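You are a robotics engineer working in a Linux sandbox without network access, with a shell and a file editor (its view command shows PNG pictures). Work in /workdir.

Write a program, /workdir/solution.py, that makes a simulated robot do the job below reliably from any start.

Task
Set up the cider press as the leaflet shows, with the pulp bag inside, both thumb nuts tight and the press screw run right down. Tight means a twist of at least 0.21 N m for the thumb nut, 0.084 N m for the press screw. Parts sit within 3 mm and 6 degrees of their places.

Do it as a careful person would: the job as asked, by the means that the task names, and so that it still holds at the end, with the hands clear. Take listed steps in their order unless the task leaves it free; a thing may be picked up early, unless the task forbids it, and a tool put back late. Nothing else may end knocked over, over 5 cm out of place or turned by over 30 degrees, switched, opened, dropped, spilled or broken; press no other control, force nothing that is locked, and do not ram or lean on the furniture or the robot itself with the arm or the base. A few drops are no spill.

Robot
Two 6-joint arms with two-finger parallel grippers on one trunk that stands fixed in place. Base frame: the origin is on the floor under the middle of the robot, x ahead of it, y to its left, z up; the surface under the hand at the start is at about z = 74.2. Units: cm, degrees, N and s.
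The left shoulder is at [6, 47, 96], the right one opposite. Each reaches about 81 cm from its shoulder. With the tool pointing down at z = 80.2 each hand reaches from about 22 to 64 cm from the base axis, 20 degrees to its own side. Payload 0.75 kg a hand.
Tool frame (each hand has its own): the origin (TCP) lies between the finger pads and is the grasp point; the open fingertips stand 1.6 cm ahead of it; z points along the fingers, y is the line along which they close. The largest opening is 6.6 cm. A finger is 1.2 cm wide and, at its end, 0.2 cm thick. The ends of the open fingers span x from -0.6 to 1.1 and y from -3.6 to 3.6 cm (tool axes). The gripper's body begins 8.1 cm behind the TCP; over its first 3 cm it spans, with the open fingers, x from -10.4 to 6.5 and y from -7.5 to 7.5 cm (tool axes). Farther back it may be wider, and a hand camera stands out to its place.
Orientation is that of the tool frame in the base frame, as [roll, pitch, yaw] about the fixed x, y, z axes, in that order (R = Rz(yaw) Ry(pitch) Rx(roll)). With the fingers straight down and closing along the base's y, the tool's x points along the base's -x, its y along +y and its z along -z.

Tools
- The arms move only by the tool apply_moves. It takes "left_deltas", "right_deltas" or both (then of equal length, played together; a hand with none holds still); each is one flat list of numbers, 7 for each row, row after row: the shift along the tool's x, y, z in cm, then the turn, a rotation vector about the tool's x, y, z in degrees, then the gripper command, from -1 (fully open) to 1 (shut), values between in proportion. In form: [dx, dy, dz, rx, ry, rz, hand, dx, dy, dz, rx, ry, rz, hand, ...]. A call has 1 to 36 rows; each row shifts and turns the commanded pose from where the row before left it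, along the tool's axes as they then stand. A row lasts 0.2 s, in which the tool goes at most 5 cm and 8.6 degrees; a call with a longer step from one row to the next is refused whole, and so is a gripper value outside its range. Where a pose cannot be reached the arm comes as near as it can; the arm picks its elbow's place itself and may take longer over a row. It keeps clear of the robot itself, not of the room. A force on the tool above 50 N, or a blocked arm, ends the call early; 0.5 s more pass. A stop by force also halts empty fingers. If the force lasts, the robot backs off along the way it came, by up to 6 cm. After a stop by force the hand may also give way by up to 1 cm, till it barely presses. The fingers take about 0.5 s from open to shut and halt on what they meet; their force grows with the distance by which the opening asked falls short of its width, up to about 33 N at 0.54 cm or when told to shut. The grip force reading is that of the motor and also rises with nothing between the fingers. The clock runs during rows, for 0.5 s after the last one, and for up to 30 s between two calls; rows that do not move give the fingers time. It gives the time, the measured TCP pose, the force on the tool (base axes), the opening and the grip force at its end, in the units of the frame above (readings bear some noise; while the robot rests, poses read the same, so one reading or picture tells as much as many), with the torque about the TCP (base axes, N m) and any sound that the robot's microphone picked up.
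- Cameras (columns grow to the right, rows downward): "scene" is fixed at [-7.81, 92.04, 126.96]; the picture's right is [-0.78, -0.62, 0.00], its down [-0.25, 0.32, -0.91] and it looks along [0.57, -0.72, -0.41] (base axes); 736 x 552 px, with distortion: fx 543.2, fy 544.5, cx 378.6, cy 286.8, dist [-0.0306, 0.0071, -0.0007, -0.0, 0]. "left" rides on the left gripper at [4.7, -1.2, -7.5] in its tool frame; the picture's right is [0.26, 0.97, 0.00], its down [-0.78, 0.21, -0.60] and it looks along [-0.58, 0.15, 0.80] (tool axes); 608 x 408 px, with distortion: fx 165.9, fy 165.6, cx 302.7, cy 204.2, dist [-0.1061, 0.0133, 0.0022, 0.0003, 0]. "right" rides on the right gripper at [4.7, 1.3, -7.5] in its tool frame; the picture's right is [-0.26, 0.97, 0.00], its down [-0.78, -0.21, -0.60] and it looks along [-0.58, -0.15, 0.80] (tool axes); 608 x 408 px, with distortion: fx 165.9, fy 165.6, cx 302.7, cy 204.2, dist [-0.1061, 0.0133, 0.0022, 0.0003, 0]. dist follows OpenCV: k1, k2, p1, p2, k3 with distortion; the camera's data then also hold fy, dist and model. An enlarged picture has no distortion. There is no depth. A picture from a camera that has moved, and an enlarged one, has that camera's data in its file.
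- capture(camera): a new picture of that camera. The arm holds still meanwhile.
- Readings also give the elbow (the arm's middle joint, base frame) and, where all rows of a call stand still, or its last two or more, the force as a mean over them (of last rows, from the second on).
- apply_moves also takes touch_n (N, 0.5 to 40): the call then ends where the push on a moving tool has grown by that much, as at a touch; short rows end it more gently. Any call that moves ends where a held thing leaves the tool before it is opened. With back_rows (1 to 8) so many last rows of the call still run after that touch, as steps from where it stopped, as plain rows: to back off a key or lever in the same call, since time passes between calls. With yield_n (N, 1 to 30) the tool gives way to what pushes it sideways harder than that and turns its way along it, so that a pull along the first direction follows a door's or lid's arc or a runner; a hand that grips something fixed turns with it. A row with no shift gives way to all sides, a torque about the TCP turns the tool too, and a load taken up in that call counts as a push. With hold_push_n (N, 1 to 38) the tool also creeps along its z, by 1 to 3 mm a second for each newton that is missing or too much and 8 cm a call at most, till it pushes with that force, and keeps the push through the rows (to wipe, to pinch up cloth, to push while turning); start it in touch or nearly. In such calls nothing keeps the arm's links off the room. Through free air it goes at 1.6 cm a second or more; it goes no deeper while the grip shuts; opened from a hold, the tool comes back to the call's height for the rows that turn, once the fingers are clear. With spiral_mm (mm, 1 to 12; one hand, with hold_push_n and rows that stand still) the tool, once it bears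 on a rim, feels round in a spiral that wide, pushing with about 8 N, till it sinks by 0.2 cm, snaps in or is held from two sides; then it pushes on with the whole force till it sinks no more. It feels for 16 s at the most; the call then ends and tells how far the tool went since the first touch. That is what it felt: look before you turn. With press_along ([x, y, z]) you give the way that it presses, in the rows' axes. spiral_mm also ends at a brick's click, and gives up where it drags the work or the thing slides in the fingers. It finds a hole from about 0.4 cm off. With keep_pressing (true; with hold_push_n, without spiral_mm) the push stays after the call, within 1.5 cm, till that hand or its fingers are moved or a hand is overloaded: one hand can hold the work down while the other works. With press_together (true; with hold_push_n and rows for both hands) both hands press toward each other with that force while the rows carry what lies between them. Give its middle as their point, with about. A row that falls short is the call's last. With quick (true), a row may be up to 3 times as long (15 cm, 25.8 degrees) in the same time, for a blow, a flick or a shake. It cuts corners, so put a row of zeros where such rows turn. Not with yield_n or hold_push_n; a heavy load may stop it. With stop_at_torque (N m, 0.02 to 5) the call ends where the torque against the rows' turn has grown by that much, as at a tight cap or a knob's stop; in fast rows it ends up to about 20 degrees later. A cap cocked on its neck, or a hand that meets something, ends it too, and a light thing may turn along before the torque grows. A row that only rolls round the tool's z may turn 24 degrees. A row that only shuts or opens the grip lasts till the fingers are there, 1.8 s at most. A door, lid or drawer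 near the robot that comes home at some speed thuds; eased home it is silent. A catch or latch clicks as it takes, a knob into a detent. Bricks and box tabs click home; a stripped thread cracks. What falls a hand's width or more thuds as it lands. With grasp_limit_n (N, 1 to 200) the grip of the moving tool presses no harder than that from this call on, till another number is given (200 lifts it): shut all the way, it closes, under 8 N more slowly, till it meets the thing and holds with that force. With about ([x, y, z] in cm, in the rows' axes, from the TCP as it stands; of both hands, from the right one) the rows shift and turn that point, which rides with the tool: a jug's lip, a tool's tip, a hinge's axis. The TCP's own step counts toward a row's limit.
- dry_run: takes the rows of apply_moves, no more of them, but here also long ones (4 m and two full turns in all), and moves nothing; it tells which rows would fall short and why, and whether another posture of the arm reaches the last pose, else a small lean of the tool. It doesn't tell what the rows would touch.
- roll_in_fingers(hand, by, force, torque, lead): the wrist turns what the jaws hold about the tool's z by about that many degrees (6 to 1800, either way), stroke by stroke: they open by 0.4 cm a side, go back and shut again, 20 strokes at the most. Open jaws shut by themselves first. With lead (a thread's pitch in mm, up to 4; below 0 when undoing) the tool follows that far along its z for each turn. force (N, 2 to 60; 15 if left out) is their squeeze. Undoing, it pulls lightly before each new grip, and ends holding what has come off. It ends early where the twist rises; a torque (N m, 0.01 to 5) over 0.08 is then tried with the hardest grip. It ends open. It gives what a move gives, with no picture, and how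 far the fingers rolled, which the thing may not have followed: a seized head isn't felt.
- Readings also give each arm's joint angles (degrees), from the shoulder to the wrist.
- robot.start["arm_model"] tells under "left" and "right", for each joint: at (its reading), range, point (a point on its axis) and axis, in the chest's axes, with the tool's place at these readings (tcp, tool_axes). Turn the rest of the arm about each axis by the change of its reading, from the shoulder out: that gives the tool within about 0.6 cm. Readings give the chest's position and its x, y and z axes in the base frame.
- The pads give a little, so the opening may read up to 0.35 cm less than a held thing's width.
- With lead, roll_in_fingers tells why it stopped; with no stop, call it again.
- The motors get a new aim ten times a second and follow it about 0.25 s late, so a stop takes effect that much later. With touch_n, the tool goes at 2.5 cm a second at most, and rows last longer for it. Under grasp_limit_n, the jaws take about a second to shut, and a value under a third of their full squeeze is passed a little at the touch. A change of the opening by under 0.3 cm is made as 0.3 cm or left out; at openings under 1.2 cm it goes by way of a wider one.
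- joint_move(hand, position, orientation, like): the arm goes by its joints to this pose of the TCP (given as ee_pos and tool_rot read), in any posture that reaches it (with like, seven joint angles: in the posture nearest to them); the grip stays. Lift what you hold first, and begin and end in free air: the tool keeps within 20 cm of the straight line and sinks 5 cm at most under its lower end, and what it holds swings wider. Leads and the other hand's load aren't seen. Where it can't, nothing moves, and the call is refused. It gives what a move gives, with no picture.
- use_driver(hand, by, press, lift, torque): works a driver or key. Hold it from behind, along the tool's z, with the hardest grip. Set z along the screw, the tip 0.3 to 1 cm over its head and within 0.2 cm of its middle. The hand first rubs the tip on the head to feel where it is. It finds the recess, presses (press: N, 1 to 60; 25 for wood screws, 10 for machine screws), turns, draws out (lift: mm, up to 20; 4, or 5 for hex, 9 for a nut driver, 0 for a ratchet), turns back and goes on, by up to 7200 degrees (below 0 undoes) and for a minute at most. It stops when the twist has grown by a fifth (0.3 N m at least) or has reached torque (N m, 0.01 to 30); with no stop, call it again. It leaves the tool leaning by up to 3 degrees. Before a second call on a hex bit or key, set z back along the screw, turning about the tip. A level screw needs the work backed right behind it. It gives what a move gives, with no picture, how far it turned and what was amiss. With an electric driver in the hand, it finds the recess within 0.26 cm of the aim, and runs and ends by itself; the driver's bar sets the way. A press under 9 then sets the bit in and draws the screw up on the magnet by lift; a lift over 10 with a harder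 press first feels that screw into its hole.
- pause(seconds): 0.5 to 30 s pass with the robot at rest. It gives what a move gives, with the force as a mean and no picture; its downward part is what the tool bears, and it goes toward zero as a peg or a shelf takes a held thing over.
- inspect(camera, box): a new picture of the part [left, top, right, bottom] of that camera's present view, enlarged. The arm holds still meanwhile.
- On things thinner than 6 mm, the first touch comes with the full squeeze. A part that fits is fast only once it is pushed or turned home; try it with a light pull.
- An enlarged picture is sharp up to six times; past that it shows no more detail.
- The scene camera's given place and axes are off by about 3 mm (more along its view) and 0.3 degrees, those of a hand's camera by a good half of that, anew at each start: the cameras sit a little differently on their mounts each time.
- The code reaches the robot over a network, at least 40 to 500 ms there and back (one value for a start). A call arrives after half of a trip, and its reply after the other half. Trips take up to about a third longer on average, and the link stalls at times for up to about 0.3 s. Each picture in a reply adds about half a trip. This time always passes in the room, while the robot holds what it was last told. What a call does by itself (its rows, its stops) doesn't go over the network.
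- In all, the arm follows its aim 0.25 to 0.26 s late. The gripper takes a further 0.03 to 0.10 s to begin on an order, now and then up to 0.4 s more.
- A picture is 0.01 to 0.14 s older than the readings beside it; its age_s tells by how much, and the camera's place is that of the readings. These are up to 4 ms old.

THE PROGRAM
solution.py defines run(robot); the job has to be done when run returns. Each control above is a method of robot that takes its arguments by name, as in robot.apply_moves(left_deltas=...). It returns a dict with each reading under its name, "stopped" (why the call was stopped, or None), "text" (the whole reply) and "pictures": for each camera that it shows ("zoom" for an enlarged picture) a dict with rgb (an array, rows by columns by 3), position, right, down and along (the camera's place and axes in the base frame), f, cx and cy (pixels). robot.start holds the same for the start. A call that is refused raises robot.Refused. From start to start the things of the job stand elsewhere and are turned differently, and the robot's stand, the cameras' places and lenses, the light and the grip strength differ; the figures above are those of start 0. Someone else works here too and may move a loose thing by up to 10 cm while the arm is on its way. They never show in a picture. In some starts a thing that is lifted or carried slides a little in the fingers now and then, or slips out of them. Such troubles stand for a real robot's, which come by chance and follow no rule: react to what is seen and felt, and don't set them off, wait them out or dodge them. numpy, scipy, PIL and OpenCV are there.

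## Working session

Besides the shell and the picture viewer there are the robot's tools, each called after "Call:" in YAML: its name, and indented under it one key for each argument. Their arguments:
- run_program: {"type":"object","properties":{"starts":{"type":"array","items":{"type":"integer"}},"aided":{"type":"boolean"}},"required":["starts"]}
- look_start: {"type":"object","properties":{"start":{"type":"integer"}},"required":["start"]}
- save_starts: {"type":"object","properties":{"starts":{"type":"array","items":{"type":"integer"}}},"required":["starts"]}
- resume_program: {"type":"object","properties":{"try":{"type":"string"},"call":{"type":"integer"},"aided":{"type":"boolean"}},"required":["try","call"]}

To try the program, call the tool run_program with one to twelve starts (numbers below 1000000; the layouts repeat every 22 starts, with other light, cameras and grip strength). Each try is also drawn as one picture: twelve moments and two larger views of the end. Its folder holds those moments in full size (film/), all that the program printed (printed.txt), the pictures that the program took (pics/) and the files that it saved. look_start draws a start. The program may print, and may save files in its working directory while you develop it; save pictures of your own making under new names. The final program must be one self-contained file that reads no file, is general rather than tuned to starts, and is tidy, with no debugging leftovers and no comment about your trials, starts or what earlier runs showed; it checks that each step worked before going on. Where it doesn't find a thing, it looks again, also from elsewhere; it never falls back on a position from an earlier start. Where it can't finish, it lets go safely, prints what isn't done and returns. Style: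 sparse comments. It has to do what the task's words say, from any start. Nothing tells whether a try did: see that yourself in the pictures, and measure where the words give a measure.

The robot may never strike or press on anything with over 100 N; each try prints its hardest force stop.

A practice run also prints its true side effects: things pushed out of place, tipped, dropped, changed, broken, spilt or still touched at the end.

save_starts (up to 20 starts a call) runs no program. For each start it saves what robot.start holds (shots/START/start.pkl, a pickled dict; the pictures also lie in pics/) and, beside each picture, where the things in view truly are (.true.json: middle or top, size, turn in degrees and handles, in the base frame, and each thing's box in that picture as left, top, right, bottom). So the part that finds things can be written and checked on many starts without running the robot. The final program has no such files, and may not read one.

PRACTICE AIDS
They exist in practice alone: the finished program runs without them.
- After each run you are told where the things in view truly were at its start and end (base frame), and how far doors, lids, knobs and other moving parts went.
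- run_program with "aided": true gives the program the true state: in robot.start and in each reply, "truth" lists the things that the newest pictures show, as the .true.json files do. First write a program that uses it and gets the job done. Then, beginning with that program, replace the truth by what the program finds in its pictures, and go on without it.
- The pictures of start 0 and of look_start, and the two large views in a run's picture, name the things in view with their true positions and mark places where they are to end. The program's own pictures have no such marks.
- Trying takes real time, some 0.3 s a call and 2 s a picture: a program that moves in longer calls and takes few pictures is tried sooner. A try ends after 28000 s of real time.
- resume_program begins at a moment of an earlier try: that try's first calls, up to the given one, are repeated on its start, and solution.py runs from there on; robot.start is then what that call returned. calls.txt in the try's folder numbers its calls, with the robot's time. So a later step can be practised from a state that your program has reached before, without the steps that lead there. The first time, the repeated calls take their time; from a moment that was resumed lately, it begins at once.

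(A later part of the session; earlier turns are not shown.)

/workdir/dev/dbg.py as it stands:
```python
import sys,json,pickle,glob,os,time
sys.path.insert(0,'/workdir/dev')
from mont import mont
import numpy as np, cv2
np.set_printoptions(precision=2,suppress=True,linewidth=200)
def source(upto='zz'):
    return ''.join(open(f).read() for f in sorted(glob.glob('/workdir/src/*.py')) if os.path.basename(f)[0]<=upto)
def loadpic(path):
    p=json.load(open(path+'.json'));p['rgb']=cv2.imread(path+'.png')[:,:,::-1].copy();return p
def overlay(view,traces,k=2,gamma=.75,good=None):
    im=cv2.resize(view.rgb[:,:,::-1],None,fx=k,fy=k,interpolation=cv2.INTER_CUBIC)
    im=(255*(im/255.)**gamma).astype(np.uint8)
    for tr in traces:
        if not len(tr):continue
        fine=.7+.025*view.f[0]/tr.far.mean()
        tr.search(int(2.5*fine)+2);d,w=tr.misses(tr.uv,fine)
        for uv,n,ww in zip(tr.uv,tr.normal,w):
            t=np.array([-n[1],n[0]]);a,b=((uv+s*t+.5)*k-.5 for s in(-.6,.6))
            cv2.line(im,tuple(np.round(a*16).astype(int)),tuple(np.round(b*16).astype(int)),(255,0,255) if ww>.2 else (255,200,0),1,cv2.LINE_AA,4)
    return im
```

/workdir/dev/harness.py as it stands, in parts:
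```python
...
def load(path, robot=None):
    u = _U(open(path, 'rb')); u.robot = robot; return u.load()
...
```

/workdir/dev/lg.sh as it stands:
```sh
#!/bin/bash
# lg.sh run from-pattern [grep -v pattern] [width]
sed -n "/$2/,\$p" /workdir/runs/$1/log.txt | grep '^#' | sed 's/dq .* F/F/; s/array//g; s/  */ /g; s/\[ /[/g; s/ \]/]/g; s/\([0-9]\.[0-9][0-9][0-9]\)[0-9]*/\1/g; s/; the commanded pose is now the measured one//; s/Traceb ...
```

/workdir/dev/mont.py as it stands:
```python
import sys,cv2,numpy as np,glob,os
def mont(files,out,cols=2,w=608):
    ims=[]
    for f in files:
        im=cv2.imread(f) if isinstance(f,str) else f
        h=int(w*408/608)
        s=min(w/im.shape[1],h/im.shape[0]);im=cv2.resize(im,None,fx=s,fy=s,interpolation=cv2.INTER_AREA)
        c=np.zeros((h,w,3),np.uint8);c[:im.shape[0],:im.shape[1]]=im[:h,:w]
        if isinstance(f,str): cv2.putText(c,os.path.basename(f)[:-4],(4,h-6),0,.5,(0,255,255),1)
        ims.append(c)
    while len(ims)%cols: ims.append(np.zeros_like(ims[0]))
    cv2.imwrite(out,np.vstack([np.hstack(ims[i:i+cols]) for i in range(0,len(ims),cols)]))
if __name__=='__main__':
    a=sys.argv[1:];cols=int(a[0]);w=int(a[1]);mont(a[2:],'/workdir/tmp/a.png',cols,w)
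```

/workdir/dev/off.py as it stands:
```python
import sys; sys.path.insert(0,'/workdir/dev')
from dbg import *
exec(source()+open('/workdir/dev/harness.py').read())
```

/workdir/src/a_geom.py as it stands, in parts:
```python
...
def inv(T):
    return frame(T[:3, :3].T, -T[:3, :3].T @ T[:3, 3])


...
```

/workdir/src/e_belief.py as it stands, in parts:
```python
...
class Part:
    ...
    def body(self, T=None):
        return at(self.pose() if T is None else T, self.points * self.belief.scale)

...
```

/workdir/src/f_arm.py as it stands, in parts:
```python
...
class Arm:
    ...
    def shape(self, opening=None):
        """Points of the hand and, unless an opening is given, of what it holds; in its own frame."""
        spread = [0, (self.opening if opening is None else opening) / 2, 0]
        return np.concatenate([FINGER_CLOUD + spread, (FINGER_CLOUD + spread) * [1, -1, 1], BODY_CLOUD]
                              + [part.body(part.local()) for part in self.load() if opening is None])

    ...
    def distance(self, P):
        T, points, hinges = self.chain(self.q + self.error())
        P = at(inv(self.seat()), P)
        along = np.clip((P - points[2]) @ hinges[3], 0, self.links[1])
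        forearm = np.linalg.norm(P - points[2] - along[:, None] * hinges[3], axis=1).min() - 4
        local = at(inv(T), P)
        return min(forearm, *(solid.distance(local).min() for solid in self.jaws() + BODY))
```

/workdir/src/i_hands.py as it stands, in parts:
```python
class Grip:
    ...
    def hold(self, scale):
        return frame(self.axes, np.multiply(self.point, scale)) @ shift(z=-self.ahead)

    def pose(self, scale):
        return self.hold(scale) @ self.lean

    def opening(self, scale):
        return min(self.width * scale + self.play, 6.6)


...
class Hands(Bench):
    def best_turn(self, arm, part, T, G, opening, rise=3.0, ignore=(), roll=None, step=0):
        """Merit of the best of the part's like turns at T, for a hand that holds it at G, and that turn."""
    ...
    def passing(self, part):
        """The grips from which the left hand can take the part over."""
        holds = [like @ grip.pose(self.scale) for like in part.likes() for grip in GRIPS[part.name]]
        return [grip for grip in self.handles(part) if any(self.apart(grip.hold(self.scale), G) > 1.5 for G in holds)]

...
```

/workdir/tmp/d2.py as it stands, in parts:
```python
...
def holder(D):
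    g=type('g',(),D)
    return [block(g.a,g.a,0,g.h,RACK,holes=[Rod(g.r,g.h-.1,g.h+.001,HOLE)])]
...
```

View /workdir/tmp/a.png

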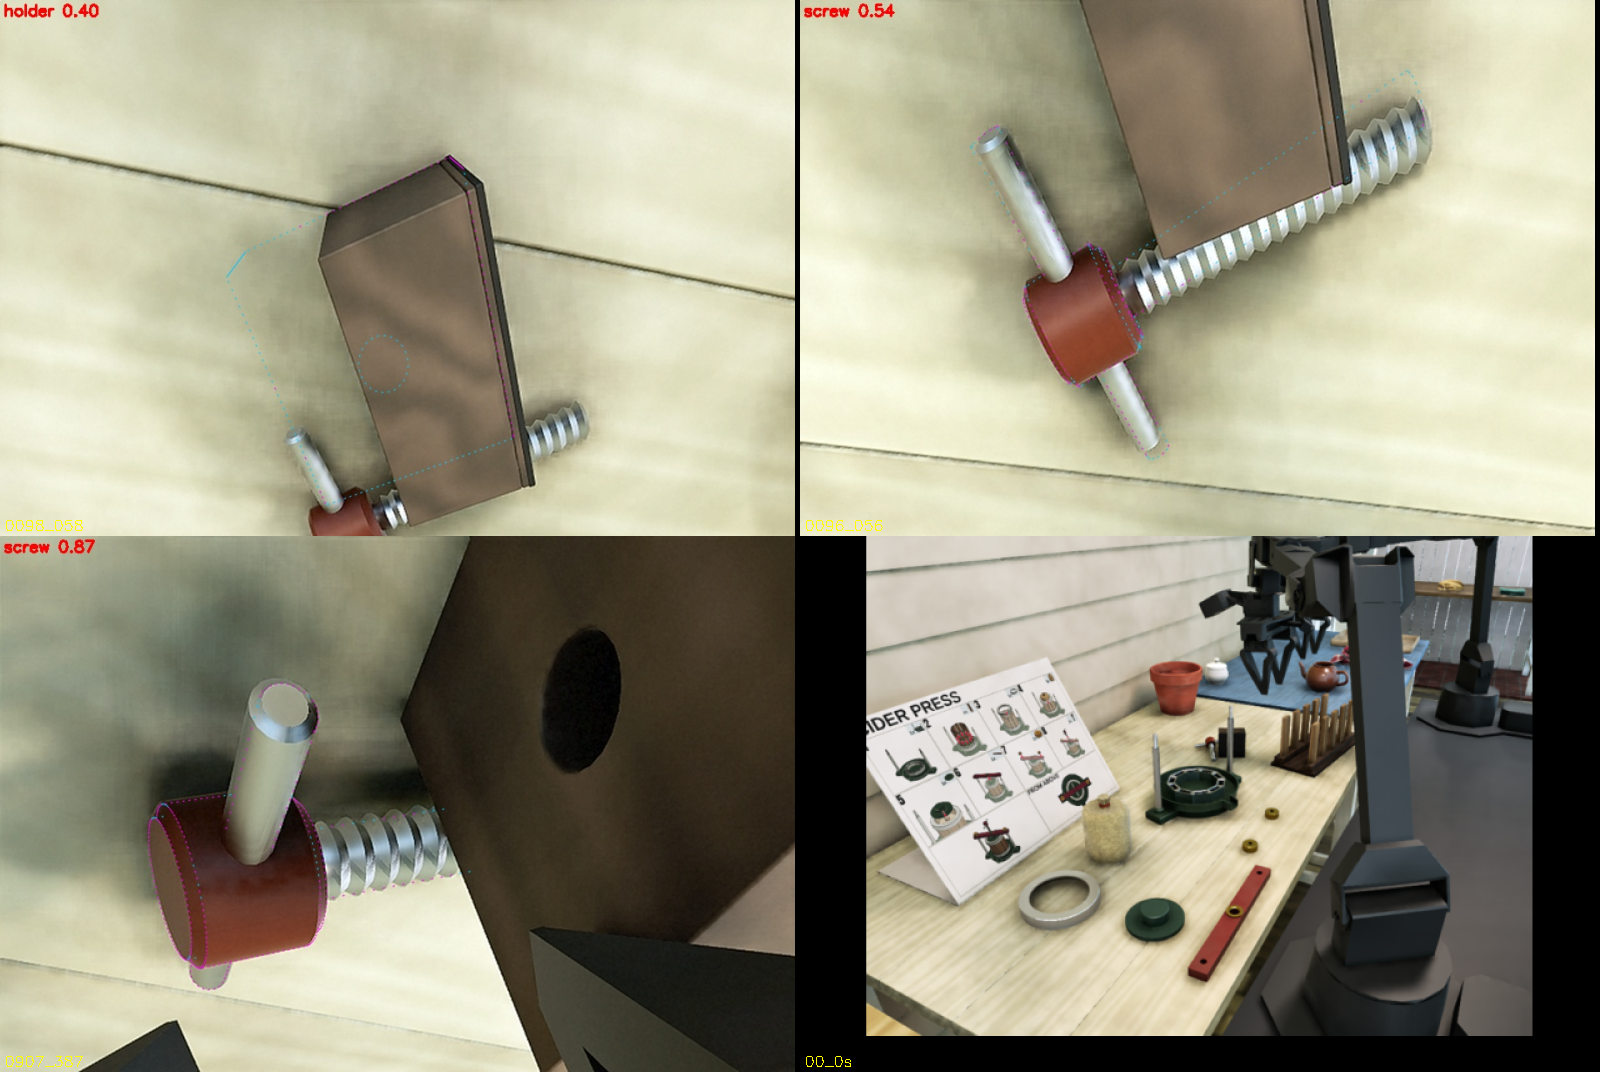

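```bash
cd /workdir; python3 - <<'E'
import cv2,glob,numpy as np
fs=sorted(glob.glob('runs/048_start138/film/*.png')); ims=[]
for f in fs:
    im=cv2.imread(f); h,w=im.shape[:2]
    c=im[int(.2*h):int(.6*h),int(.38*w):int(.75*w)]; c=cv2.resize(c,(480,330)); cv2.putText(c,f[-12:],(4,18),0,.6,(0,0,255),2); ims.append(c)
print(h,w)
cv2.imwrite('tmp/a.png',np.vstack([np.hstack(ims[i:i+4]) for i in (0,4,8)]))
E
grep -n "heard\|leant" runs/048_start138/log.txt | cut -c1-150
```

```text
400 640
```

View /workdir/tmp/a.png

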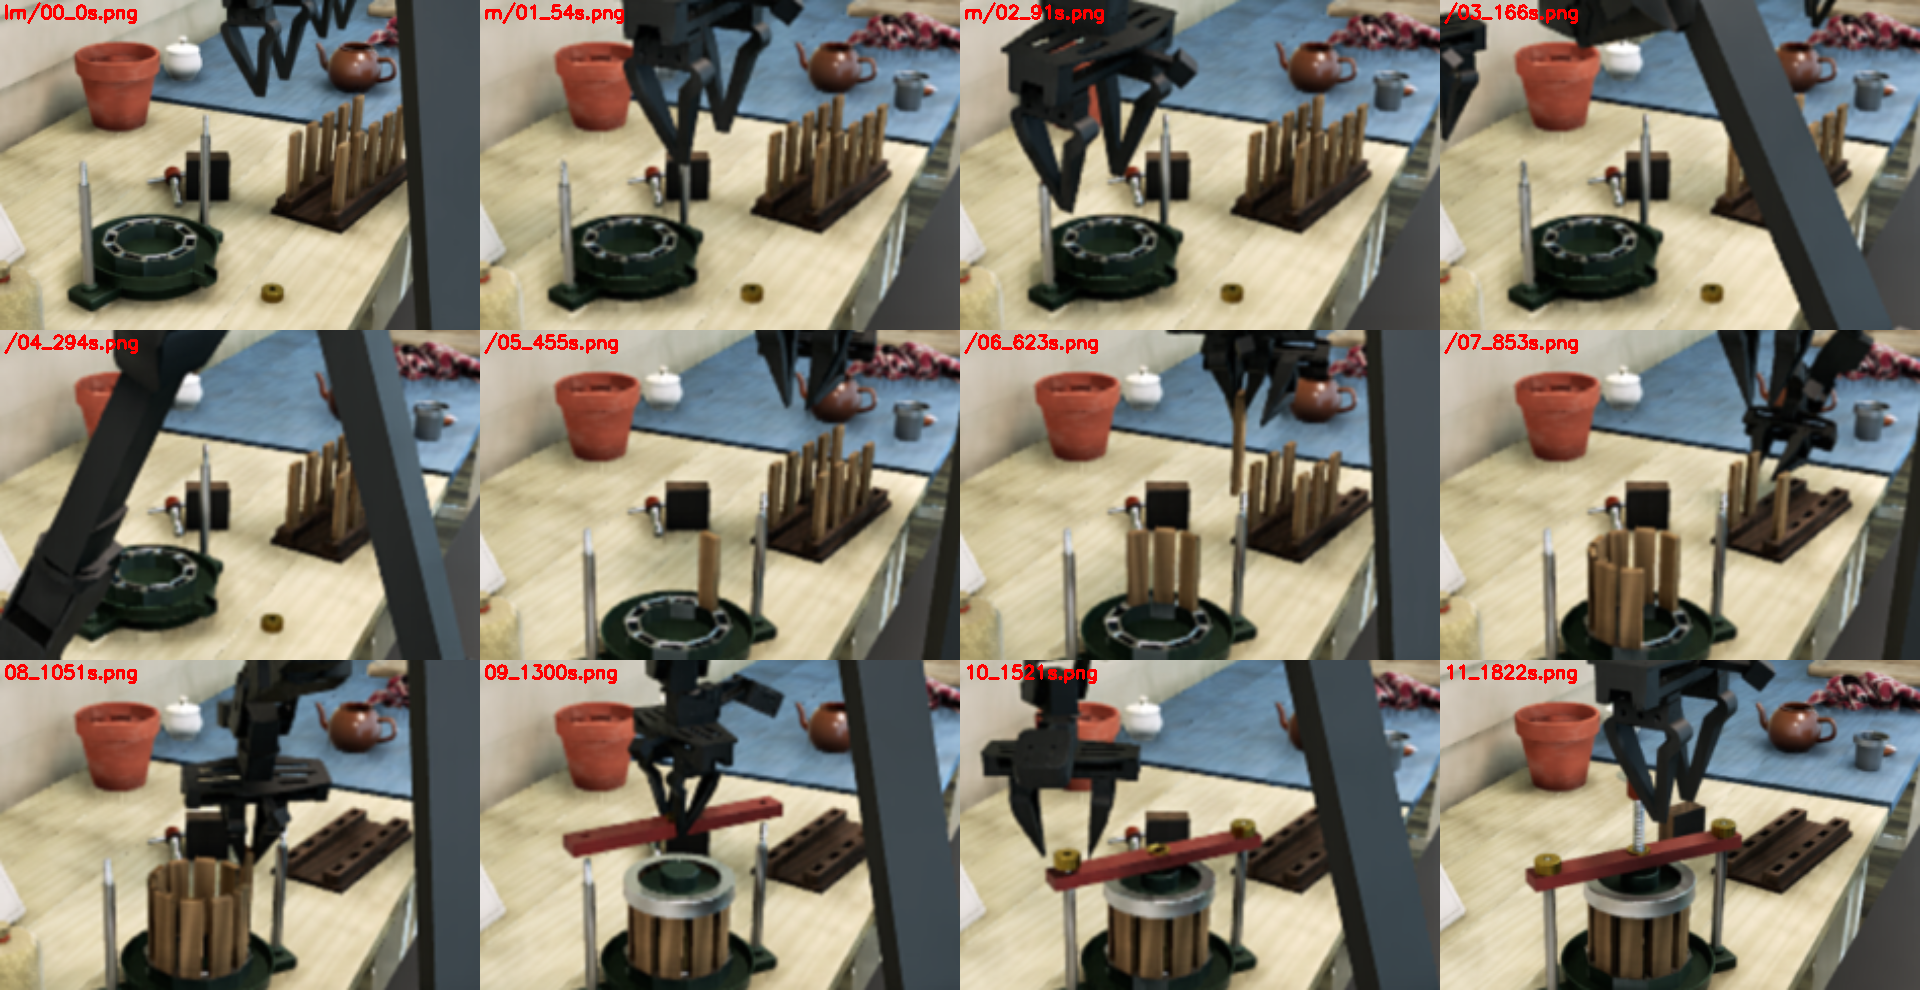

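```bash
cd /workdir; cat > tmp/p4.py <<'E'
import sys,re,glob; sys.path.insert(0,'/workdir/dev')
from off import *
J=load(glob.glob('runs/048_start138/cp_*_nut1.pkl')[0]); part=J.screw; arm=J.right
print(J.holder.distance(part.body()), part.pose(), J.holder.body().min(0), J.holder.body().max(0))
for g in J.passing(part):
    G=g.pose(J.scale); m,like=J.best_turn(arm,part,part.pose(),G,g.opening(J.scale),ignore=J.belief.arms)
    if m>-8:
        T=part.pose()@like@G@inv(g.hold(J.scale))
        print(np.round(g.point,1),'cost %.1f cant %.0f merit %.1f'%(g.cost,g.cant,m),'after %.2f'%J.holder.distance(part.body(T)))
E
export OMP_NUM_THREADS=1 OPENBLAS_NUM_THREADS=1; python3 tmp/p4.py
```

```text
1.5367841032693876 [[  0.83   0.09   0.56  62.86]
 [  0.54   0.18  -0.82 -23.63]
 [ -0.18   0.98   0.1   74.55]
 [  0.     0.     0.     1.  ]] [ 51.96 -25.52  74.4 ] [ 59.25 -19.27  80.75]
[-3.1  0.  -0. ] cost 6.6 cant 28 merit -6.5 after -0.21
[-3.1  0.  -0. ] cost 7.0 cant 28 merit -2.4 after -0.21
[-3.   0.4  0. ] cost 7.0 cant 28 merit -2.2 after -0.78
```

```bash
cd /workdir; bash dev/lg.sh 048_start139 'STAGE tow' 'close_in\|trial\|score\| ob \| mv ' 260 | sed -n '/stave slipped/,/STAGE hoop/p' | cut -c1-250 | head -90
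```

```text
#389 t670 MISHAP Dropped('the stave slipped from the right hand') fit_stave:2428>seat_stave:2421>mount:2411>fetch:2130>hand_over:1991>travel:1345>_follow:2699>follow:889>call:844 
#403 t701 guesses [0.32, 0.32, 0.31, 0.23, 0.22, 0.19, 0.19, 0.16, -0.0, -0.01, -0.01, -0.01]
#403 t701 search stave 2.062 [35.07 -25.84 76.74] [-1. 0.05 0.]
#403 t701 found stave TE[-0.32 -0.28 0.67] tilt 90/90
#403 t701 improvised left [-4.3, -4.7, -5.3, -6.0, -6.1] 206
#403 t701 improvised right [-2.6, -4.1, -4.4, -4.4, -4.5] 645
#403 t701 fetch stave right -11.846 True
#403 t701 pick right stave [0.98 0. 0.88] tilt 37.718 cant 15.960 cost 1.132 -3.735
#403 t701 MISHAP Trouble('no clear way for the right arm') fit_stave:2428>seat_stave:2421>mount:2411>fetch:2143>shift_part:2075>pick:1761>travel:1343 best -0.8; start [31. -25. 99.] stave 10.2/10.2 room 42 [58. 2. 107. -28. 82. 85.]; end [34. -31. 83
#406 t723 improvised left [-4.5, -5.3, -5.5, -6.3, -6.7] 200
#406 t723 improvised right [-3.7, -8.0, -8.7, -11.5, -12.1] 437
#406 t723 fetch stave right -11.839 True
#406 t723 pick left stave [-0.89 0. 0.57] tilt 47.538 cant 15.546 cost 1.074 -3.447
#419 t750 grip stave 0.83 0.925
#421 t753 goal stave -1.786
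#430 t771 lower stave 0 0.247 0 [0.03 0.04 0.02 0.03 0.64 0.34] [-1.8 2.8 5.6]
#430 t771 seated stave 0.247 [0.03 0.04 0.02 0.03 0.64 0.34] [-1.8 2.8 5.6]
#433 t775 fetch stave left -2.010 False
#433 t775 pick left stave [0. 0. 11.25] tilt 14.943 cant 0.0 cost 0.6 -2.010
#443 t792 grip stave 0.83 0.925
#444 t794 goal stave -1.587
#444 t794 tight way -0.558 best -0.6; start [32. -8. 88.] base 3.5/3.5 room 3 [-67. 58. 30. 9. 87. -66.]; end [35. 15. 91.] stave 0.6/0.6 room 39 [-49. 11. 107. 4. 51. -34.]; mid [35. 15. 91.] stave 0.6/0.6 room 39 minroom 3
#453 t812 lower stave 0 1.189 2.062 [0.04 -0.04 0. -0.03 0.03 0.24] [-0.7 -0.6 0.4]
#454 t814 seated stave 0.014 [-0.08 0.04 0. 0.4 0.35 0.06] [-2.1 2. 8.3]
#457 t817 check_seat stave 0 0.913 0.770 [0.04 0.05 0.52]
#457 t817 STAGE s4 True cpu 119
#457 t817 fetch stave right -2.030 False
#458 t821 pick right stave [0. 0. 5.05] tilt 61.936 cant 0.0 cost -3.52 -2.030
#462 t828 MISHAP Trouble('the rack is not where it was') fit_stave:2428>seat_stave:2421>mount:2411>fetch:2146>pick:1762>sight:1736 
#473 t856 search rack 2.476 [34.59 -32.14 75.07] [0. 0.01 1.]
#473 t856 found rack 
#473 t856 fetch stave right -0.416 False
#474 t862 pick right stave [0. 0. 5.05] tilt 61.593 cant 0.0 cost -3.52 -0.416
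#480 t872 MISHAP Trouble('the stave is not where it was') fit_stave:2428>seat_stave:2421>mount:2411>fetch:2146>pick:1762>sight:1736 
#486 t888 fetch stave right -0.502 False
#487 t890 pick right stave [0. 0. 5.05] tilt 61.615 cant 0.0 cost -3.52 -0.502
#501 t913 grip stave 0.83 0.924
#511 t930 grip stave 0.83 0.924
#514 t935 goal stave -1.809
#524 t952 lower stave 0 1.167 2.061 [0.02 0.01 0. 0.11 -0.03 0.27] [0.9 0. 0.9]
#525 t954 seated stave 0.089 [-0.02 0.14 0. 0.17 0.31 0.22] [-1.9 3.4 12.6]
#528 t957 check_seat stave 0 0.915 0.781 [0.05 0.02 0.72]
#528 t957 STAGE s5 True cpu 129
#528 t957 fetch stave right -0.591 False
#529 t962 pick right stave [0. 0. 5.05] tilt 61.737 cant 0.0 cost -3.52 -0.591
#541 t979 grip stave 0.83 0.924
#553 t1006 grip stave 0.83 0.924
#556 t1011 goal stave -2.021
#564 t1027 lower stave 0 1.248 2.060 [0.02 -0.01 0. 0.18 -0.01 -0.26] [0.3 0. 2.2]
#566 t1030 seated stave 0.033 [-0.1 0.12 0. 0.15 0.32 0.24] [-0.9 0.9 14.1]
#569 t1033 check_seat stave 0 0.891 0.709 [0.01 0.05 0.41]
#569 t1033 STAGE s6 True cpu 134
#569 t1033 fetch stave right -0.508 False
#570 t1039 pick right stave [0. 0. 5.05] tilt 61.615 cant 0.0 cost -3.52 -0.508
#582 t1062 ! apply_moves stopped in row 4 (right hand): the arm was blocked (hand on something outside)
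#587 t1070 ! apply_moves stopped in row 6 (right hand): the force on the tool passed its limit at 50 N (the readings are from after the stop)
#593 t1087 fetch stave right -0.550 False
#594 t1090 pick right stave [0. 0. 5.05] tilt 61.801 cant 0.0 cost -2.02 -0.550
#600 t1101 MISHAP Trouble('the stave is not where it was') fit_stave:2428>seat_stave:2421>mount:2411>fetch:2146>pick:1762>sight:1736 
#606 t1117 fetch stave right -1.438 False
#607 t1120 pick right stave [0. 0. 5.05] tilt 61.727 cant 0.0 cost -2.02 -1.438
#609 t1125 MISHAP Trouble('the rack is not where it was') fit_stave:2428>seat_stave:2421>mount:2411>fetch:2146>pick:1762>sight:1736 
#620 t1153 search rack 2.168 [43.34 -33.53 75.17] [-0. -0.01 1.]
#620 t1153 found rack 
#628 t1169 search rack 2.323 [43.39 -33.53 75.11] [0. 0. 1.]
#628 t1169 found rack 
#628 t1169 fetch stave right -1.515 False
#629 t1176 pick right stave [0. 0. 5.05] tilt 62.216 cant 0.0 cost -2.02 -1.515
#649 t1221 guesses [0.64, 0.63, 0.63, 0.62, 0.6, 0.58, 0.46, 0.14, 0.12, 0.12, 0.12]
#649 t1221 search stave 2.766 [47.91 -32.02 80.81] [0. 0.13 0.99]
#649 t1221 found stave TE[-0.23 -0.07 0.05] tilt 7/8
#649 t1221 fetch stave right -1.829 False
#650 t1233 pick right stave [0. 0. 5.05] tilt 62.396 cant 0.0 cost -0.52 -1.829
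#659 t1250 grip stave 0.83 0.924
#670 t1276 grip stave 0.83 0.924
#673 t1281 goal stave -2.123
#686 t1305 lower stave 0 2.521 2.059 [-0.08 0.57 -0.02 1.85 0.7 -0.48] [-2.9 0.2 22.4]
#699 t1323 lower stave 1 2.528 2.059 [-0.09 0.57 -0.03 1.87 0.55 -0.3] [-2.7 -0.6 22.5]
#702 t1324 follow_slide 0.680 TE[-0.02 1.02 0.64] tilt 178/1
#702 t1324 slid stave 0.595 0.680 [-0.24 0.07 0.02 -0.31 -1.34 0.29]
#713 t1347 lower stave 2 2.086 2.059 [-0.36 0.4 -0. 1.14 0.34 -0.26] [-1.7 2.1 15.2]
#725 t1363 lower stave 3 1.043 2.059 [0.05 -0.12 -0. 0.37 -0.05 0.12] [2. -0.1 1.2]
#726 t1365 seated stave -0.014 [-0.04 0.17 0. 0.53 0.1 -0.14] [-1.8 4.7 12.9]
#729 t1368 check_seat stave 0 0.845 0.429 [0.04 0.03 0.38]
#729 t1368 STAGE s7 True cpu 173
#738 t1389 guesses [0.56, 0.55, 0.55, 0.55, 0.55, 0.54, 0.5, 0.25, 0.23, 0.2, 0.19]
#738 t1389 search stave 2.851 [38.54 -22.69 80.85] [-0. 0.01 1.]
#738 t1389 found stave TE[-0.16 -0.13 0.08] tilt 0/0
#738 t1389 fetch stave right -1.328 False
#739 t1401 pick right stave [0. 0. 5.05] tilt 61.938 cant 0.0 cost -0.52 -1.328
```

```bash
cd /workdir; bash dev/lg.sh 048_start139 'STAGE s4' 'close_in\|trial\|score' 230 | sed '/MISHAP/q'; echo ...; bash dev/lg.sh 048_start139 'STAGE s6' 'close_in\|trial\|score' 210 | sed '/^#610/q'
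```

```text
#457 t817 STAGE s4 True cpu 119
#457 t817 fetch stave right -2.030 False
#458 t821 mv l 13 [26.08 16.19 107.86] err [0.08 0.18 -0.01] F [1. -1. -1.] 
#458 t821 pick right stave [0. 0. 5.05] tilt 61.936 cant 0.0 cost -3.52 -2.030
#459 t826 mv r 22 [37.7 -36.71 88.73] err [0.05 0.34 -0.33] F [0. -1. 1.] 
#460 t826 ob 254 r f287 stave 0.47 [0.15 1.05 0.18 -0.54 -2.05 -1.46] TE[-1.28 0.59 0.14] tilt 4/2 rack 0.71 [0.26 0.89 0.1 -0.1 -0.24 1.75]
#461 t828 mv r 5 [37.52 -36. 82.29] err [-0.05 -0.07 0.09] F [-1. 0. 1.] 
#462 t828 ob 255 r f305 stave 0.38 [0. 0. 0. 0. 0. 0.] TE[-1.28 0.59 0.14] tilt 4/2 rack 0.41 [0. 0. 0. 0. 0. 0.]
#462 t828 MISHAP Trouble('the rack is not where it was') fit_stave:2428>seat_stave:2421>mount:2411>fetch:2146>pick:1762>sight:1736 
...
#569 t1033 STAGE s6 True cpu 134
#569 t1033 fetch stave right -0.508 False
#570 t1039 mv l 23 [26.05 16.13 107.98] err [0.04 0.13 0.08] F [1. 0. -1.] 
#570 t1039 pick right stave [0. 0. 5.05] tilt 61.615 cant 0.0 cost -3.52 -0.508
#571 t1043 mv r 17 [54.85 -33.5 106.18] err [-0.22 -0.04 -0.19] F [3. 1. 0.] 
#573 t1049 mv r 20 [30.42 -25.92 88.98] err [-0.3 -0.16 -0.18] F [0. 0. 2.] 
#573 t1049 mv r 37 [30.42 -25.92 88.98] err [-0.3 -0.16 -0.18] F [0. 0. 2.] 
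#574 t1049 ob 308 r f286 stave 0.87 [-0.02 -0.52 -0.05 0.08 -0.41 1.25] TE[-0.13 -0.05 0.08] tilt 0/0 rack 0.83 [0.24 -0.41 0.01 -0.23 0.04 1.31]
#575 t1051 mv r 8 [30.81 -26.18 81.89] err [0.15 0.07 -0.25] F [-1. 0. 1.] 
#576 t1051 ob 309 r f305 stave 0.87 [0.01 -0.11 0.03 -0.11 0.14 0.15] TE[-0.1 -0.15 0.1] tilt 0/1 rack 0.86 [0.12 -0.06 0.03 -0. 0.02 0.59]
#577 t1053 mv r 4 [31.46 -24.63 81.63] err [0.82 -0.21 0.51] F [-2. -4. 12.] 
#578 t1055 mv r 5 [31.55 -24.2 81.54] err [0.92 -0.31 0.69] F [2. -7. 18.] 
#579 t1057 mv r 5 [31.24 -24.17 81.5] err [0.61 -0.28 0.66] F [-1. -9. 26.] 
#580 t1059 mv r 5 [31.26 -23.78 81.47] err [0.64 0.11 0.63] F [-4. -9. 32.] 
#581 t1060 mv r 5 [31.21 -23.78 81.47] err [0.59 0.11 0.63] F [2. -8. 36.] 
#582 t1062 ! apply_moves stopped in row 4 (right hand): the arm was blocked (hand on something outside)
#582 t1062 mv r 5 [31.19 -23.78 81.51] err [0.57 0.11 0.67] F [1. 1. 0.] stopped in row 4 (right hand): the arm was blocked (hand on something outside)
#583 t1064 mv r 5 [31.18 -23.85 81.38] err [0.55 0.04 0.54] F [-0. -2. 19.] 
#584 t1064 ob 310 r f243 stave 0.47 [0.05 0.44 0.29 0.35 -0.02 -0.08] TE[-0.18 -1.41 0.26] tilt 0/1 rack 0.63 [-0. 0.42 0.22 0.35 -0.13 -0.27]
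#585 t1066 mv r 5 [32.33 -22.79 81.36] err [1.7 -0.66 1.1] F [-2. -8. 28.] 
#586 t1068 mv r 6 [32.17 -22.21 81.32] err [1.55 -0.6 1.35] F [0. -13. 43.] 
#587 t1070 ! apply_moves stopped in row 6 (right hand): the force on the tool passed its limit at 50 N (the readings are from after the stop)
#587 t1070 mv r 6 [32.07 -21.94 81.33] err [1.46 -0.34 1.36] F [1. -0. -1.] stopped in row 6 (right hand): the force on the tool passed its limit at 50 N (the readings are from after the stop)
#588 t1073 mv l 15 [25.76 34.95 107.82] err [-0.24 -0.05 -0.16] F [1. -1. 1.] 
#589 t1078 mv r 20 [46.35 -33.01 102.91] err [-0.09 -0.41 -0.33] F [1. -0. -1.] 
#591 t1083 mv r 15 [25.89 -35.01 107.67] err [-0.15 -0.03 -0.26] F [1. 0. -1.] 
#591 t1083 mv r 35 [25.89 -35.01 107.67] err [-0.15 -0.03 -0.26] F [1. 0. -1.] 
#592 t1087 mv l 13 [32.79 12.8 108.28] err [0.32 -0.05 -0.74] F [-2. 2. -1.] 
#593 t1087 ob 311 l f310 base 0.83 [-0.01 0.05 -0.01 -0.01 0.03 0.04] TE[0.07 0. -0.03] tilt 0/0
#593 t1087 fetch stave right -0.550 False
#594 t1090 mv l 8 [26.06 15.8 108.55] err [0.06 -0.2 0.26] F [0. -3. 1.] 
#594 t1090 pick right stave [0. 0. 5.05] tilt 61.801 cant 0.0 cost -2.02 -0.550
#595 t1094 mv r 14 [49.09 -35.37 106.85] err [-0.02 -0.04 -0.34] F [0. 0. -0.] 
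#597 t1099 mv r 18 [30.59 -26.09 89.08] err [-0.2 -0.08 -0.25] F [0. -0. 1.] 
#597 t1099 mv r 32 [30.59 -26.09 89.08] err [-0.2 -0.08 -0.25] F [0. -0. 1.] 
#598 t1099 ob 312 r f286 stave 0.84 [-0.39 0.27 0.15 0.89 -0.17 -2.83] TE[-0.3 -3.26 0.33] tilt 0/1 rack 0.42 [-0.9 0.05 0.1 0.21 -0.07 -2.77]
#599 t1101 mv r 5 [30.42 -25.83 82.32] err [0.04 0.02 -0.11] F [2. 0. 2.] 
#600 t1101 ob 313 r f303 stave 0.37 [-0.06 1.55 0.12 0.29 -0.14 3.12] TE[-0.36 -1.78 0.36] tilt 0/1 rack 0.62 [0.54 1.8 0.09 0.27 -0.15 3.3]
#600 t1101 MISHAP Trouble('the stave is not where it was') fit_stave:2428>seat_stave:2421>mount:2411>fetch:2146>pick:1762>sight:1736 
#601 t1106 mv l 17 [25.94 35.23 107.94] err [-0.06 0.23 0.05] F [2. -0. 1.] 
#602 t1109 mv r 11 [47.05 -32.97 87.84] err [-0.19 -0.04 -0.04] F [2. 0. -1.] 
#604 t1113 mv r 14 [25.82 -35. 107.7] err [-0.25 -0.05 -0.23] F [-0. 0. -1.] 
#604 t1113 mv r 25 [25.82 -35. 107.7] err [-0.25 -0.05 -0.23] F [-0. 0. -1.] 
#605 t1117 mv l 12 [32.51 12.52 108.44] err [0.04 -0.38 -0.58] F [-2. 2. -1.] 
#606 t1117 ob 314 l f309 base 0.82 [-0.01 -0.01 0. -0.02 0.03 0.02] TE[0.07 0. -0.03] tilt 0/0
#606 t1117 fetch stave right -1.438 False
#607 t1120 mv l 10 [25.87 16.13 108.19] err [-0.13 0.13 0.3] F [1. -2. 1.] 
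#607 t1120 pick right stave [0. 0. 5.05] tilt 61.727 cant 0.0 cost -2.02 -1.438
#608 t1125 mv r 24 [37.91 -23.88 89.] err [0.05 0.07 -0.32] F [0. 0. 1.] 
#609 t1125 ob 315 r f287 stave 0.30 [0. 0. 0. 0. 0. 0.] TE[-1.07 4.05 0.25] tilt 0/1 rack 0.12 [0. 0. 0. 0. 0. 0.]
#609 t1125 MISHAP Trouble('the rack is not where it was') fit_stave:2428>seat_stave:2421>mount:2411>fetch:2146>pick:1762>sight:1736 
#610 t1130 mv l 15 [25.97 35.01 108.18] err [-0.03 0.02 -0.01] F [2. -1. 1.] 
```

```bash
cd /workdir; bash dev/lg.sh 048_start139 'STAGE s7' 'close_in\|trial\|score\| ob \| mv \|guesses' 200 | head -60
```

```text
#729 t1368 STAGE s7 True cpu 173
#738 t1389 search stave 2.851 [38.54 -22.69 80.85] [-0. 0.01 1.]
#738 t1389 found stave TE[-0.16 -0.13 0.08] tilt 0/0
#738 t1389 fetch stave right -1.328 False
#739 t1401 pick right stave [0. 0. 5.05] tilt 61.938 cant 0.0 cost -0.52 -1.328
#748 t1418 grip stave 0.83 0.924
#759 t1437 grip stave 0.83 0.924
#762 t1442 goal stave -5.158
#770 t1456 lower stave 0 1.252 2.061 [-0.04 -0.08 -0. -0. -0.04 0.17] [0.5 -1. 0.7]
#772 t1459 seated stave 0.033 [-0.04 0.1 0. 0.41 0.25 0.22] [-2. 3.1 9.5]
#775 t1462 check_seat stave 0 0.894 0.501 [0.01 0.03 0.52]
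#775 t1462 STAGE s8 True cpu 187
#775 t1462 fetch stave right -1.459 False
#776 t1465 pick right stave [0. 0. 5.05] tilt 61.811 cant 0.0 cost -0.52 -1.459
#786 t1477 grip stave 0.83 0.924
#796 t1494 grip stave 0.83 0.924
#799 t1499 goal stave -2.870
#799 t1499 tight way -0.373 best -0.4; start [35. 3. 103.] base 3.2/3.2 room 34 [-52. 25. 61. -11. 82. 26.]; end [31. 6. 91.] stave 0.5/0.5 room 46 [-61. 21. 92. 7. 58. -47.]; mid [31. 6. 93.] stave 0
#808 t1516 lower stave 0 1.190 2.061 [0.07 0.06 0. -0.06 0.23 0.04] [-0.7 -0.2 1.3]
#809 t1517 seated stave 0.054 [-0.07 0.16 0. 0.3 0.47 0.03] [-2.1 2.9 9.]
#812 t1520 check_seat stave 0 0.867 0.548 [0.02 0.05 0.73]
#812 t1520 STAGE s9 True cpu 194
#812 t1520 fetch hoop left -0.725 False
#813 t1527 pick left hoop [0. -5.6 1.6] tilt 0.287 cant 0.0 cost 0.0 -0.725
#821 t1540 grip hoop 1.51 1.589
#822 t1542 goal hoop -1.386
#828 t1552 follow_slide 0.739 TE[0.18 -0.02 0.07] tilt 0/2
#828 t1552 slid hoop 0.723 0.739 [0.02 0.07 -0.14 -1.55 -0.07 -6.32]
#831 t1572 lower hoop 0 0.347 0.732 [-0.14 0.02 -0.01 0.31 0.08 -0.43] [0.2 0.4 4.5]
#834 t1573 follow_slide 0.837 TE[0.33 -0.13 -0.05] tilt 1/4
#834 t1573 slid hoop 0.718 0.837 [-0.05 0.15 0.2 -3.29 -1.57 0.8]
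#841 t1598 lower hoop 1 0.284 0.732 [-0.25 0.05 0.03 0.3 0.57 -0.04] [-0.2 0. 3.9]
#844 t1600 follow_slide 0.743 TE[0.22 -0.06 -0.09] tilt 19/19
#844 t1600 slid hoop 0.388 0.743 [0.29 0.03 -0.54 -4.08 18.66 2.96]
#848 t1622 follow_slide 0.725 TE[0.21 -0.08 -0.04] tilt 0/0
#848 t1622 slid hoop 0.604 0.725 [-0.01 -0.05 -0.03 0.72 0.38 0.98]
#854 t1645 lower hoop 2 0.106 0.732 [-0.25 0.02 0.01 0.25 0.29 -0.02] [-0.3 -0.3 2.7]
#854 t1645 seated hoop 0.106 [-0.25 0.02 0.01 0.25 0.29 -0.02] [-0.3 -0.3 2.7]
#858 t1650 check_seat hoop 1 0.941 0.652 [0.74 0.48 4.22]
#863 t1658 ! apply_moves stopped in row 7 (left hand): the force on the tool changed by as much as was asked; the commanded pose now lies on the row's line, as far along as the tool got
#863 t1658 tap -0.789 [-0.5 1.3 0.1]
#867 t1664 check_seat hoop 1 0.966 0.730 [0.68 0.05 0.38]
#874 t1675 centre [-0.49 -0.23 0.] [0. 0. 0.] [3.9 -2.3 0.3] 2.92
#875 t1677 centre [-0.28 -0.19 0.] [-0.58 -0.27 0.] [5.8 -2.5 0.4] 2.95
#876 t1679 centre [0.08 -0.24 0.] [-0.95 -0.52 0.] [3.7 2.1 2.2] 2.95
#880 t1685 check_seat hoop 1 0.977 0.725 [0.38 0.01 2.15]
#892 t1703 centre [-0.22 -0.05 0.] [0. 0. 0.] [4.5 -3.7 0.6] 2.92
#893 t1704 centre [-0.02 0.02 0.] [-0.31 -0.08 0.] [6. -4.6 0.4] 2.95
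#897 t1711 check_seat hoop 1 0.989 0.731 [0.24 0.06 1.61]
#908 t1728 centre [-0.3 0.04 0.] [0. 0. 0.] [4. -3.6 -0.7] 2.92
#909 t1730 centre [-0.13 -0.06 0.] [-0.4 0.06 0.] [5.9 -4.8 1.3] 2.95
#910 t1732 centre [-0.06 -0.06 0.] [-0.62 -0.05 0.] [5.4 -3.4 4.1] 2.99
#914 t1738 check_seat hoop 1 0.982 0.712 [0.39 0.05 1.03]
#921 t1750 centre [-0.33 0.02 0.] [0. 0. 0.] [4.1 -4.2 1.] 2.95
#922 t1752 centre [-0.13 -0.01 0.] [-0.43 0.02 0.] [5.1 -3.9 1.5] 2.95
#923 t1754 centre [0.03 -0.18 0.] [-0.66 -0. 0.] [4.5 -3. 4.3] 2.99
#927 t1761 check_seat hoop 1 0.975 0.716 [0.1 0.07 1.93]
#927 t1761 STAGE hoop True cpu 263
#927 t1761 fetch bag left -0.078 False
#927 t1761 pick left bag [0. 0. 11.06] tilt 30.290 cant 0.0 cost 1.2 -0.078
```

```bash
cd /workdir; ls runs/048_start139/ob | grep -E "^0(57[4-6]|584|812|858|927|9[3-9].).*jpg" | tr '\n' ' '; bash dev/lg.sh 048_start139 'STAGE hoop' 'close_in\|trial\|score\| ob \| mv \|guesses' 200 | head -24; python3 dev/mont.py 3 640 runs/048_start139/ob/0574_308.jpg runs/048_start139/ob/0576_309.jpg runs/048_start139/ob/0584_310.jpg $(ls runs/048_start139/ob/0812_*.jpg | tail -1) $(ls runs/048_start139/ob/0858_*.jpg | tail -1) $(ls runs/048_start139/ob/0927_*.jpg | tail -1)
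```

```text
0574_308.jpg 0576_309.jpg 0584_310.jpg 0812_419.jpg 0858_428.jpg 0927_437.jpg 0932_439.jpg 0938_440.jpg 0942_441.jpg 0951_442.jpg 0952_slide.jpg 0954_443.jpg 0957_444.jpg 0967_445.jpg 0970_446.jpg 0982_447.jpg 0985_448.jpg 0988_449.jpg 0995_450.jpg 0997_451.jpg 0999_452.jpg #927 t1761 STAGE hoop True cpu 263
#927 t1761 fetch bag left -0.078 False
#927 t1761 pick left bag [0. 0. 11.06] tilt 30.290 cant 0.0 cost 1.2 -0.078
#929 t1765 MISHAP Trouble('the bag is not where it was') fill:2445>mount:2411>fetch:2146>pick:1762>sight:1736 
#936 t1779 search bag 2.287 [63.6 11.45 78.81] [0.01 -0. 1.]
#936 t1779 found bag TE[0.17 -0.23 0.12] tilt 0/1
#936 t1779 fetch bag left -0.513 False
#936 t1779 pick left bag [0. 0. 11.06] tilt 30.233 cant 0.0 cost 1.2 -0.513
#945 t1796 grip bag 1.94 1.830
#948 t1808 goal bag -2.132
#952 t1817 follow_slide 0.895 TE[0.02 -0.11 0.3] tilt 15/16
#952 t1817 slid bag 0.446 0.895 [-2.5 0.57 0.94 -4.42 -14.37 -2.14]
#952 t1817 goal bag -1.184
#963 t1846 lower bag 0 10.684 11.366 [-0.06 -0.03 0. 0.04 0.19 -0.11] [0.3 -0.1 -6.4]
#965 t1856 ! apply_moves stopped in row 9 (left hand): the force on the tool changed by as much as was asked; the commanded pose now lies on the row's line, as far along as the tool got
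#965 t1856 seated bag 3.108 [-0.4 0.24 0.01 0.55 0.67 -0.08] [-1.3 2.3 3.8]
#978 t1880 lower bag 1 10.672 11.366 [-0.11 -0. 0. 0.31 0.29 -0.13] [-0.4 0. -6.1]
#980 t1890 ! apply_moves stopped in row 10 (left hand): the force on the tool changed by as much as was asked; the commanded pose now lies on the row's line, as far along as the tool got
#980 t1890 seated bag 3.081 [-0.32 0.37 0.01 0.61 0.8 0.05] [-1.3 1. 1.1]
#981 t1896 MISHAP Trouble('the bag does not go in') fill:2445>mount:2413>lower:1902 
#982 t1896 goal bag -0.010
#992 t1917 lower bag 0 0.232 0 [0.03 0.07 0. 0.18 -0.08 0.] [-5.9 4.5 0.6]
#992 t1917 seated bag 0.232 [0.03 0.07 0. 0.18 -0.08 0.] [-5.9 4.5 0.6]
#997 t1923 fetch bag left -0.065 False
```

View /workdir/tmp/a.png

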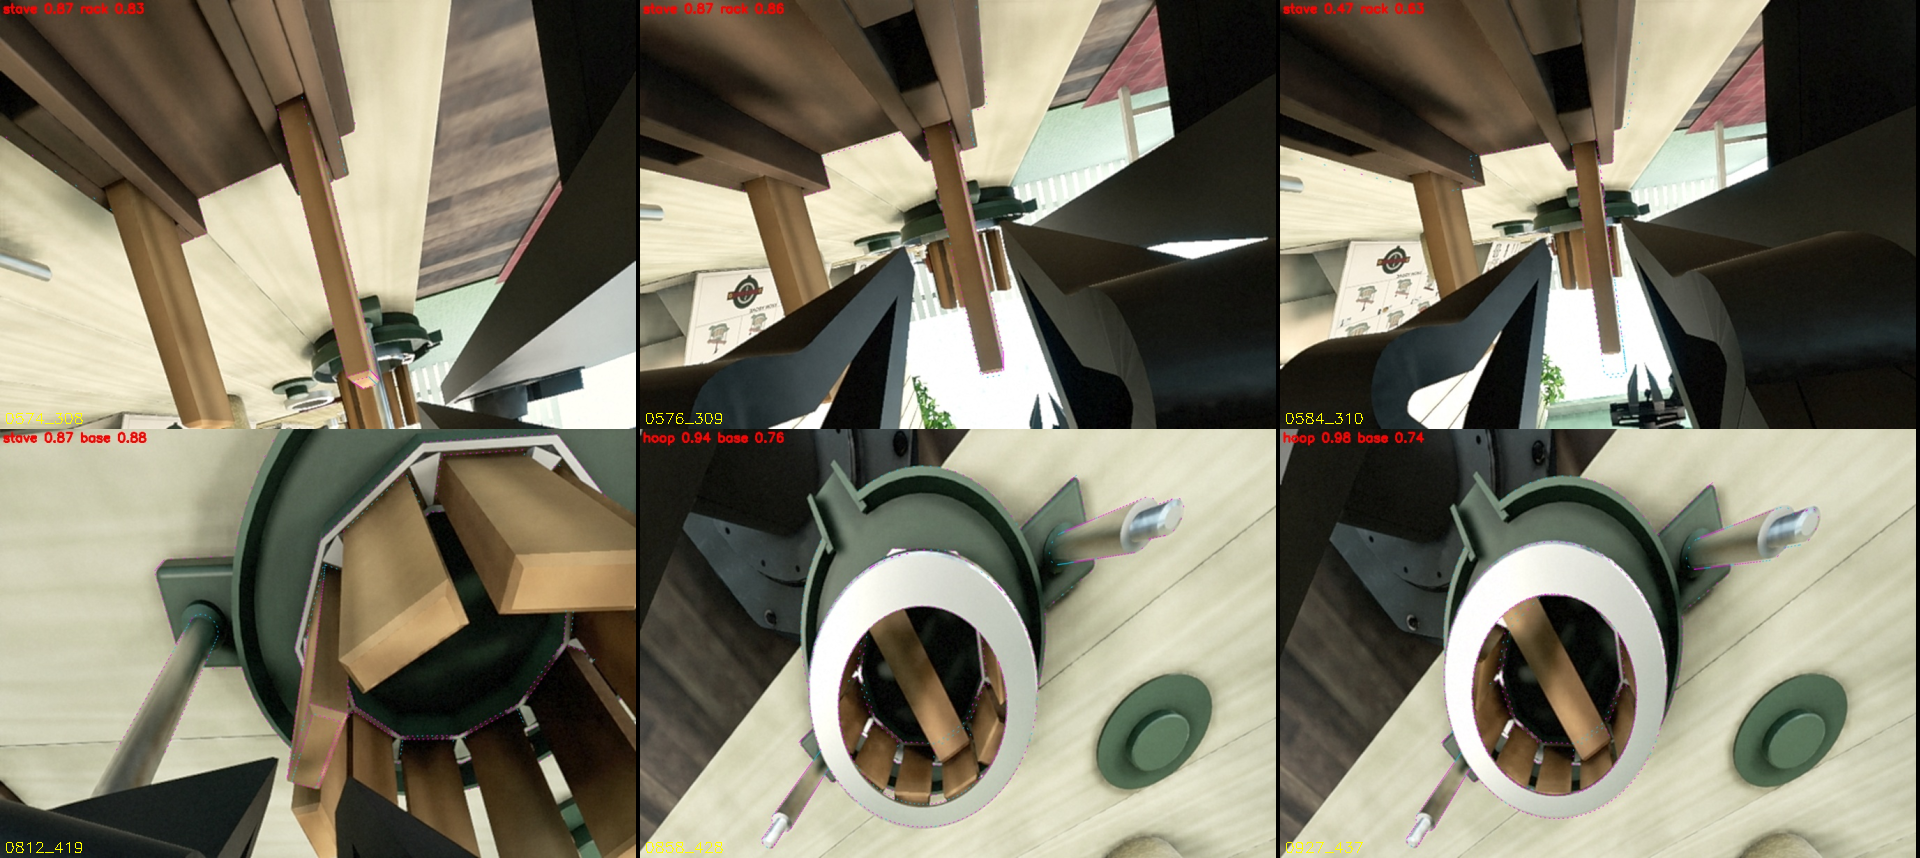

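```bash
cd /workdir; bash dev/lg.sh 048_start139 '^#650 ' 'close_in\|trial\|score\| mv \|guesses' 215 | sed '/STAGE s7/q' | cut -c1-200 | awk '!seen[$1 $3]++'; python3 dev/mont.py 3 640 $(for n in 0664 0667 0676 0678 0722 0729; do ls runs/048_start139/ob/*.jpg | awk -F/ -v n=$n 'substr($NF,1,4)>=n' | head -1; done)
```

```text
#650 t1233 pick right stave [0. 0. 5.05] tilt 62.396 cant 0.0 cost -0.52 -1.829
#653 t1242 ob 320 r f297 stave 0.84 [0.03 -0.14 -0. -2.6 0.23 0.03] TE[-0.18 0.05 0.04] tilt 7/8
#656 t1246 ob 321 r f255 stave 0.86 [0.02 0.07 0.02 0.58 0.06 -0.05] TE[-0.16 0.06 0.06] tilt 7/8
#659 t1250 grip stave 0.83 0.924
#663 t1267 ob 322 l f589 stave 0.88 [-0.13 -0.12 -0.25 -0.41 0.09 -0.61] TE[0. -0.24 -0.25] tilt 87/91
#666 t1271 ob 327 l f521 stave 0.92 [-0.04 -0.07 -0.09 0.22 -0. -0.05] TE[0.01 -0.04 0.06] tilt 87/93
#670 t1276 grip stave 0.83 0.924
#673 t1281 goal stave -2.123
#675 t1289 ob 332 l f385 stave 0.79 [-0.17 0.08 0.05 -0.65 0.82 1.25] TE[0.01 0.32 0.12] tilt 176/1 base 0.88 [-0.02 -0.04 0.01 -0.07 0.01 -0.11] TE[0.06 0.04 -0.07] tilt 0/0
#678 t1294 ob 337 l f367 stave 0.78 [-0.1 0.1 0.06 0.17 0.58 1.6] TE[-0.08 0.89 0.47] tilt 175/1 base 0.90 [0.03 -0.01 0. -0.04 -0.06 -0.07] TE[0.06 0.03 -0.08] tilt 0/0
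#686 t1305 lower stave 0 2.521 2.059 [-0.08 0.57 -0.02 1.85 0.7 -0.48] [-2.9 0.2 22.4]
#688 t1307 ob 342 l f369 stave 0.82 [0.02 -0.11 0.01 0.57 -0.06 -0.23] TE[0.03 0.81 0.53] tilt 178/1 base 0.89 [0.02 -0. 0.01 0.01 0.02 0.09] TE[0.08 0.02 -0.07] tilt 0/0
#691 t1311 ob 347 l f328 stave 0.85 [-0.06 0.41 -0.01 2.04 0.35 0.44] TE[-0.02 1.38 0.68] tilt 175/2 base 0.89 [-0.01 0.01 -0.01 0.02 0.03 -0.03] TE[0.08 0.02 -0.06] tilt 0/0
#699 t1323 lower stave 1 2.528 2.059 [-0.09 0.57 -0.03 1.87 0.55 -0.3] [-2.7 -0.6 22.5]
#701 t1324 ob 352 l f337 stave 0.60 [0.03 -0.22 0.08 -1.34 -0.18 -0.02] TE[0.07 1.04 0.64] tilt 178/1 base 0.89 [-0. -0.02 0.02 0.02 0.04 0.08] TE[0.1 -0.01 -0.05] tilt 0/0
#702 t1324 follow_slide 0.680 TE[-0.02 1.02 0.64] tilt 178/1
#702 t1324 slid stave 0.595 0.680 [-0.24 0.07 0.02 -0.31 -1.34 0.29]
#705 t1334 ob 357 l f317 stave 0.57 [-0.23 0.27 0.12 0.18 1.3 0.02] TE[-0.15 1.32 0.79] tilt 178/1 base 0.84 [-0.02 0.02 -0.02 0.02 0.02 -0.07] TE[0.09 -0.02 -0.05] tilt 0/0
#713 t1347 lower stave 2 2.086 2.059 [-0.36 0.4 -0. 1.14 0.34 -0.26] [-1.7 2.1 15.2]
#715 t1348 ob 362 l f341 stave 0.87 [-0.12 0.11 -0.02 1. 0.67 -1.] TE[0.05 -0.06 0.13] tilt 179/1 base 0.87 [0. 0.01 -0. 0. -0.01 -0.08] TE[0.09 -0.01 -0.04] tilt 0/0
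#718 t1353 ob 367 l f352 stave 0.87 [0.02 0.05 0.05 -0.01 -0.14 0.11] TE[0.06 -0.01 0.13] tilt 179/0 base 0.89 [0.01 0.01 0. -0.01 -0.1 -0.05] TE[0.05 0. -0.05] tilt 0/0
#725 t1363 lower stave 3 1.043 2.059 [0.05 -0.12 -0. 0.37 -0.05 0.12] [2. -0.1 1.2]
#726 t1365 seated stave -0.014 [-0.04 0.17 0. 0.53 0.1 -0.14] [-1.8 4.7 12.9]
#729 t1368 ob 372 l f352 stave 0.85 [0.04 -0.04 0.04 0.36 -0. 0.07] TE[0.02 -0. 0.05] tilt 180/0 base 0.84 [0. -0.03 0.01 -0.02 -0.04 0.02] TE[0.04 -0. -0.05] tilt 0/0
#729 t1368 check_seat stave 0 0.845 0.429 [0.04 0.03 0.38]
#729 t1368 STAGE s7 True cpu 173
```

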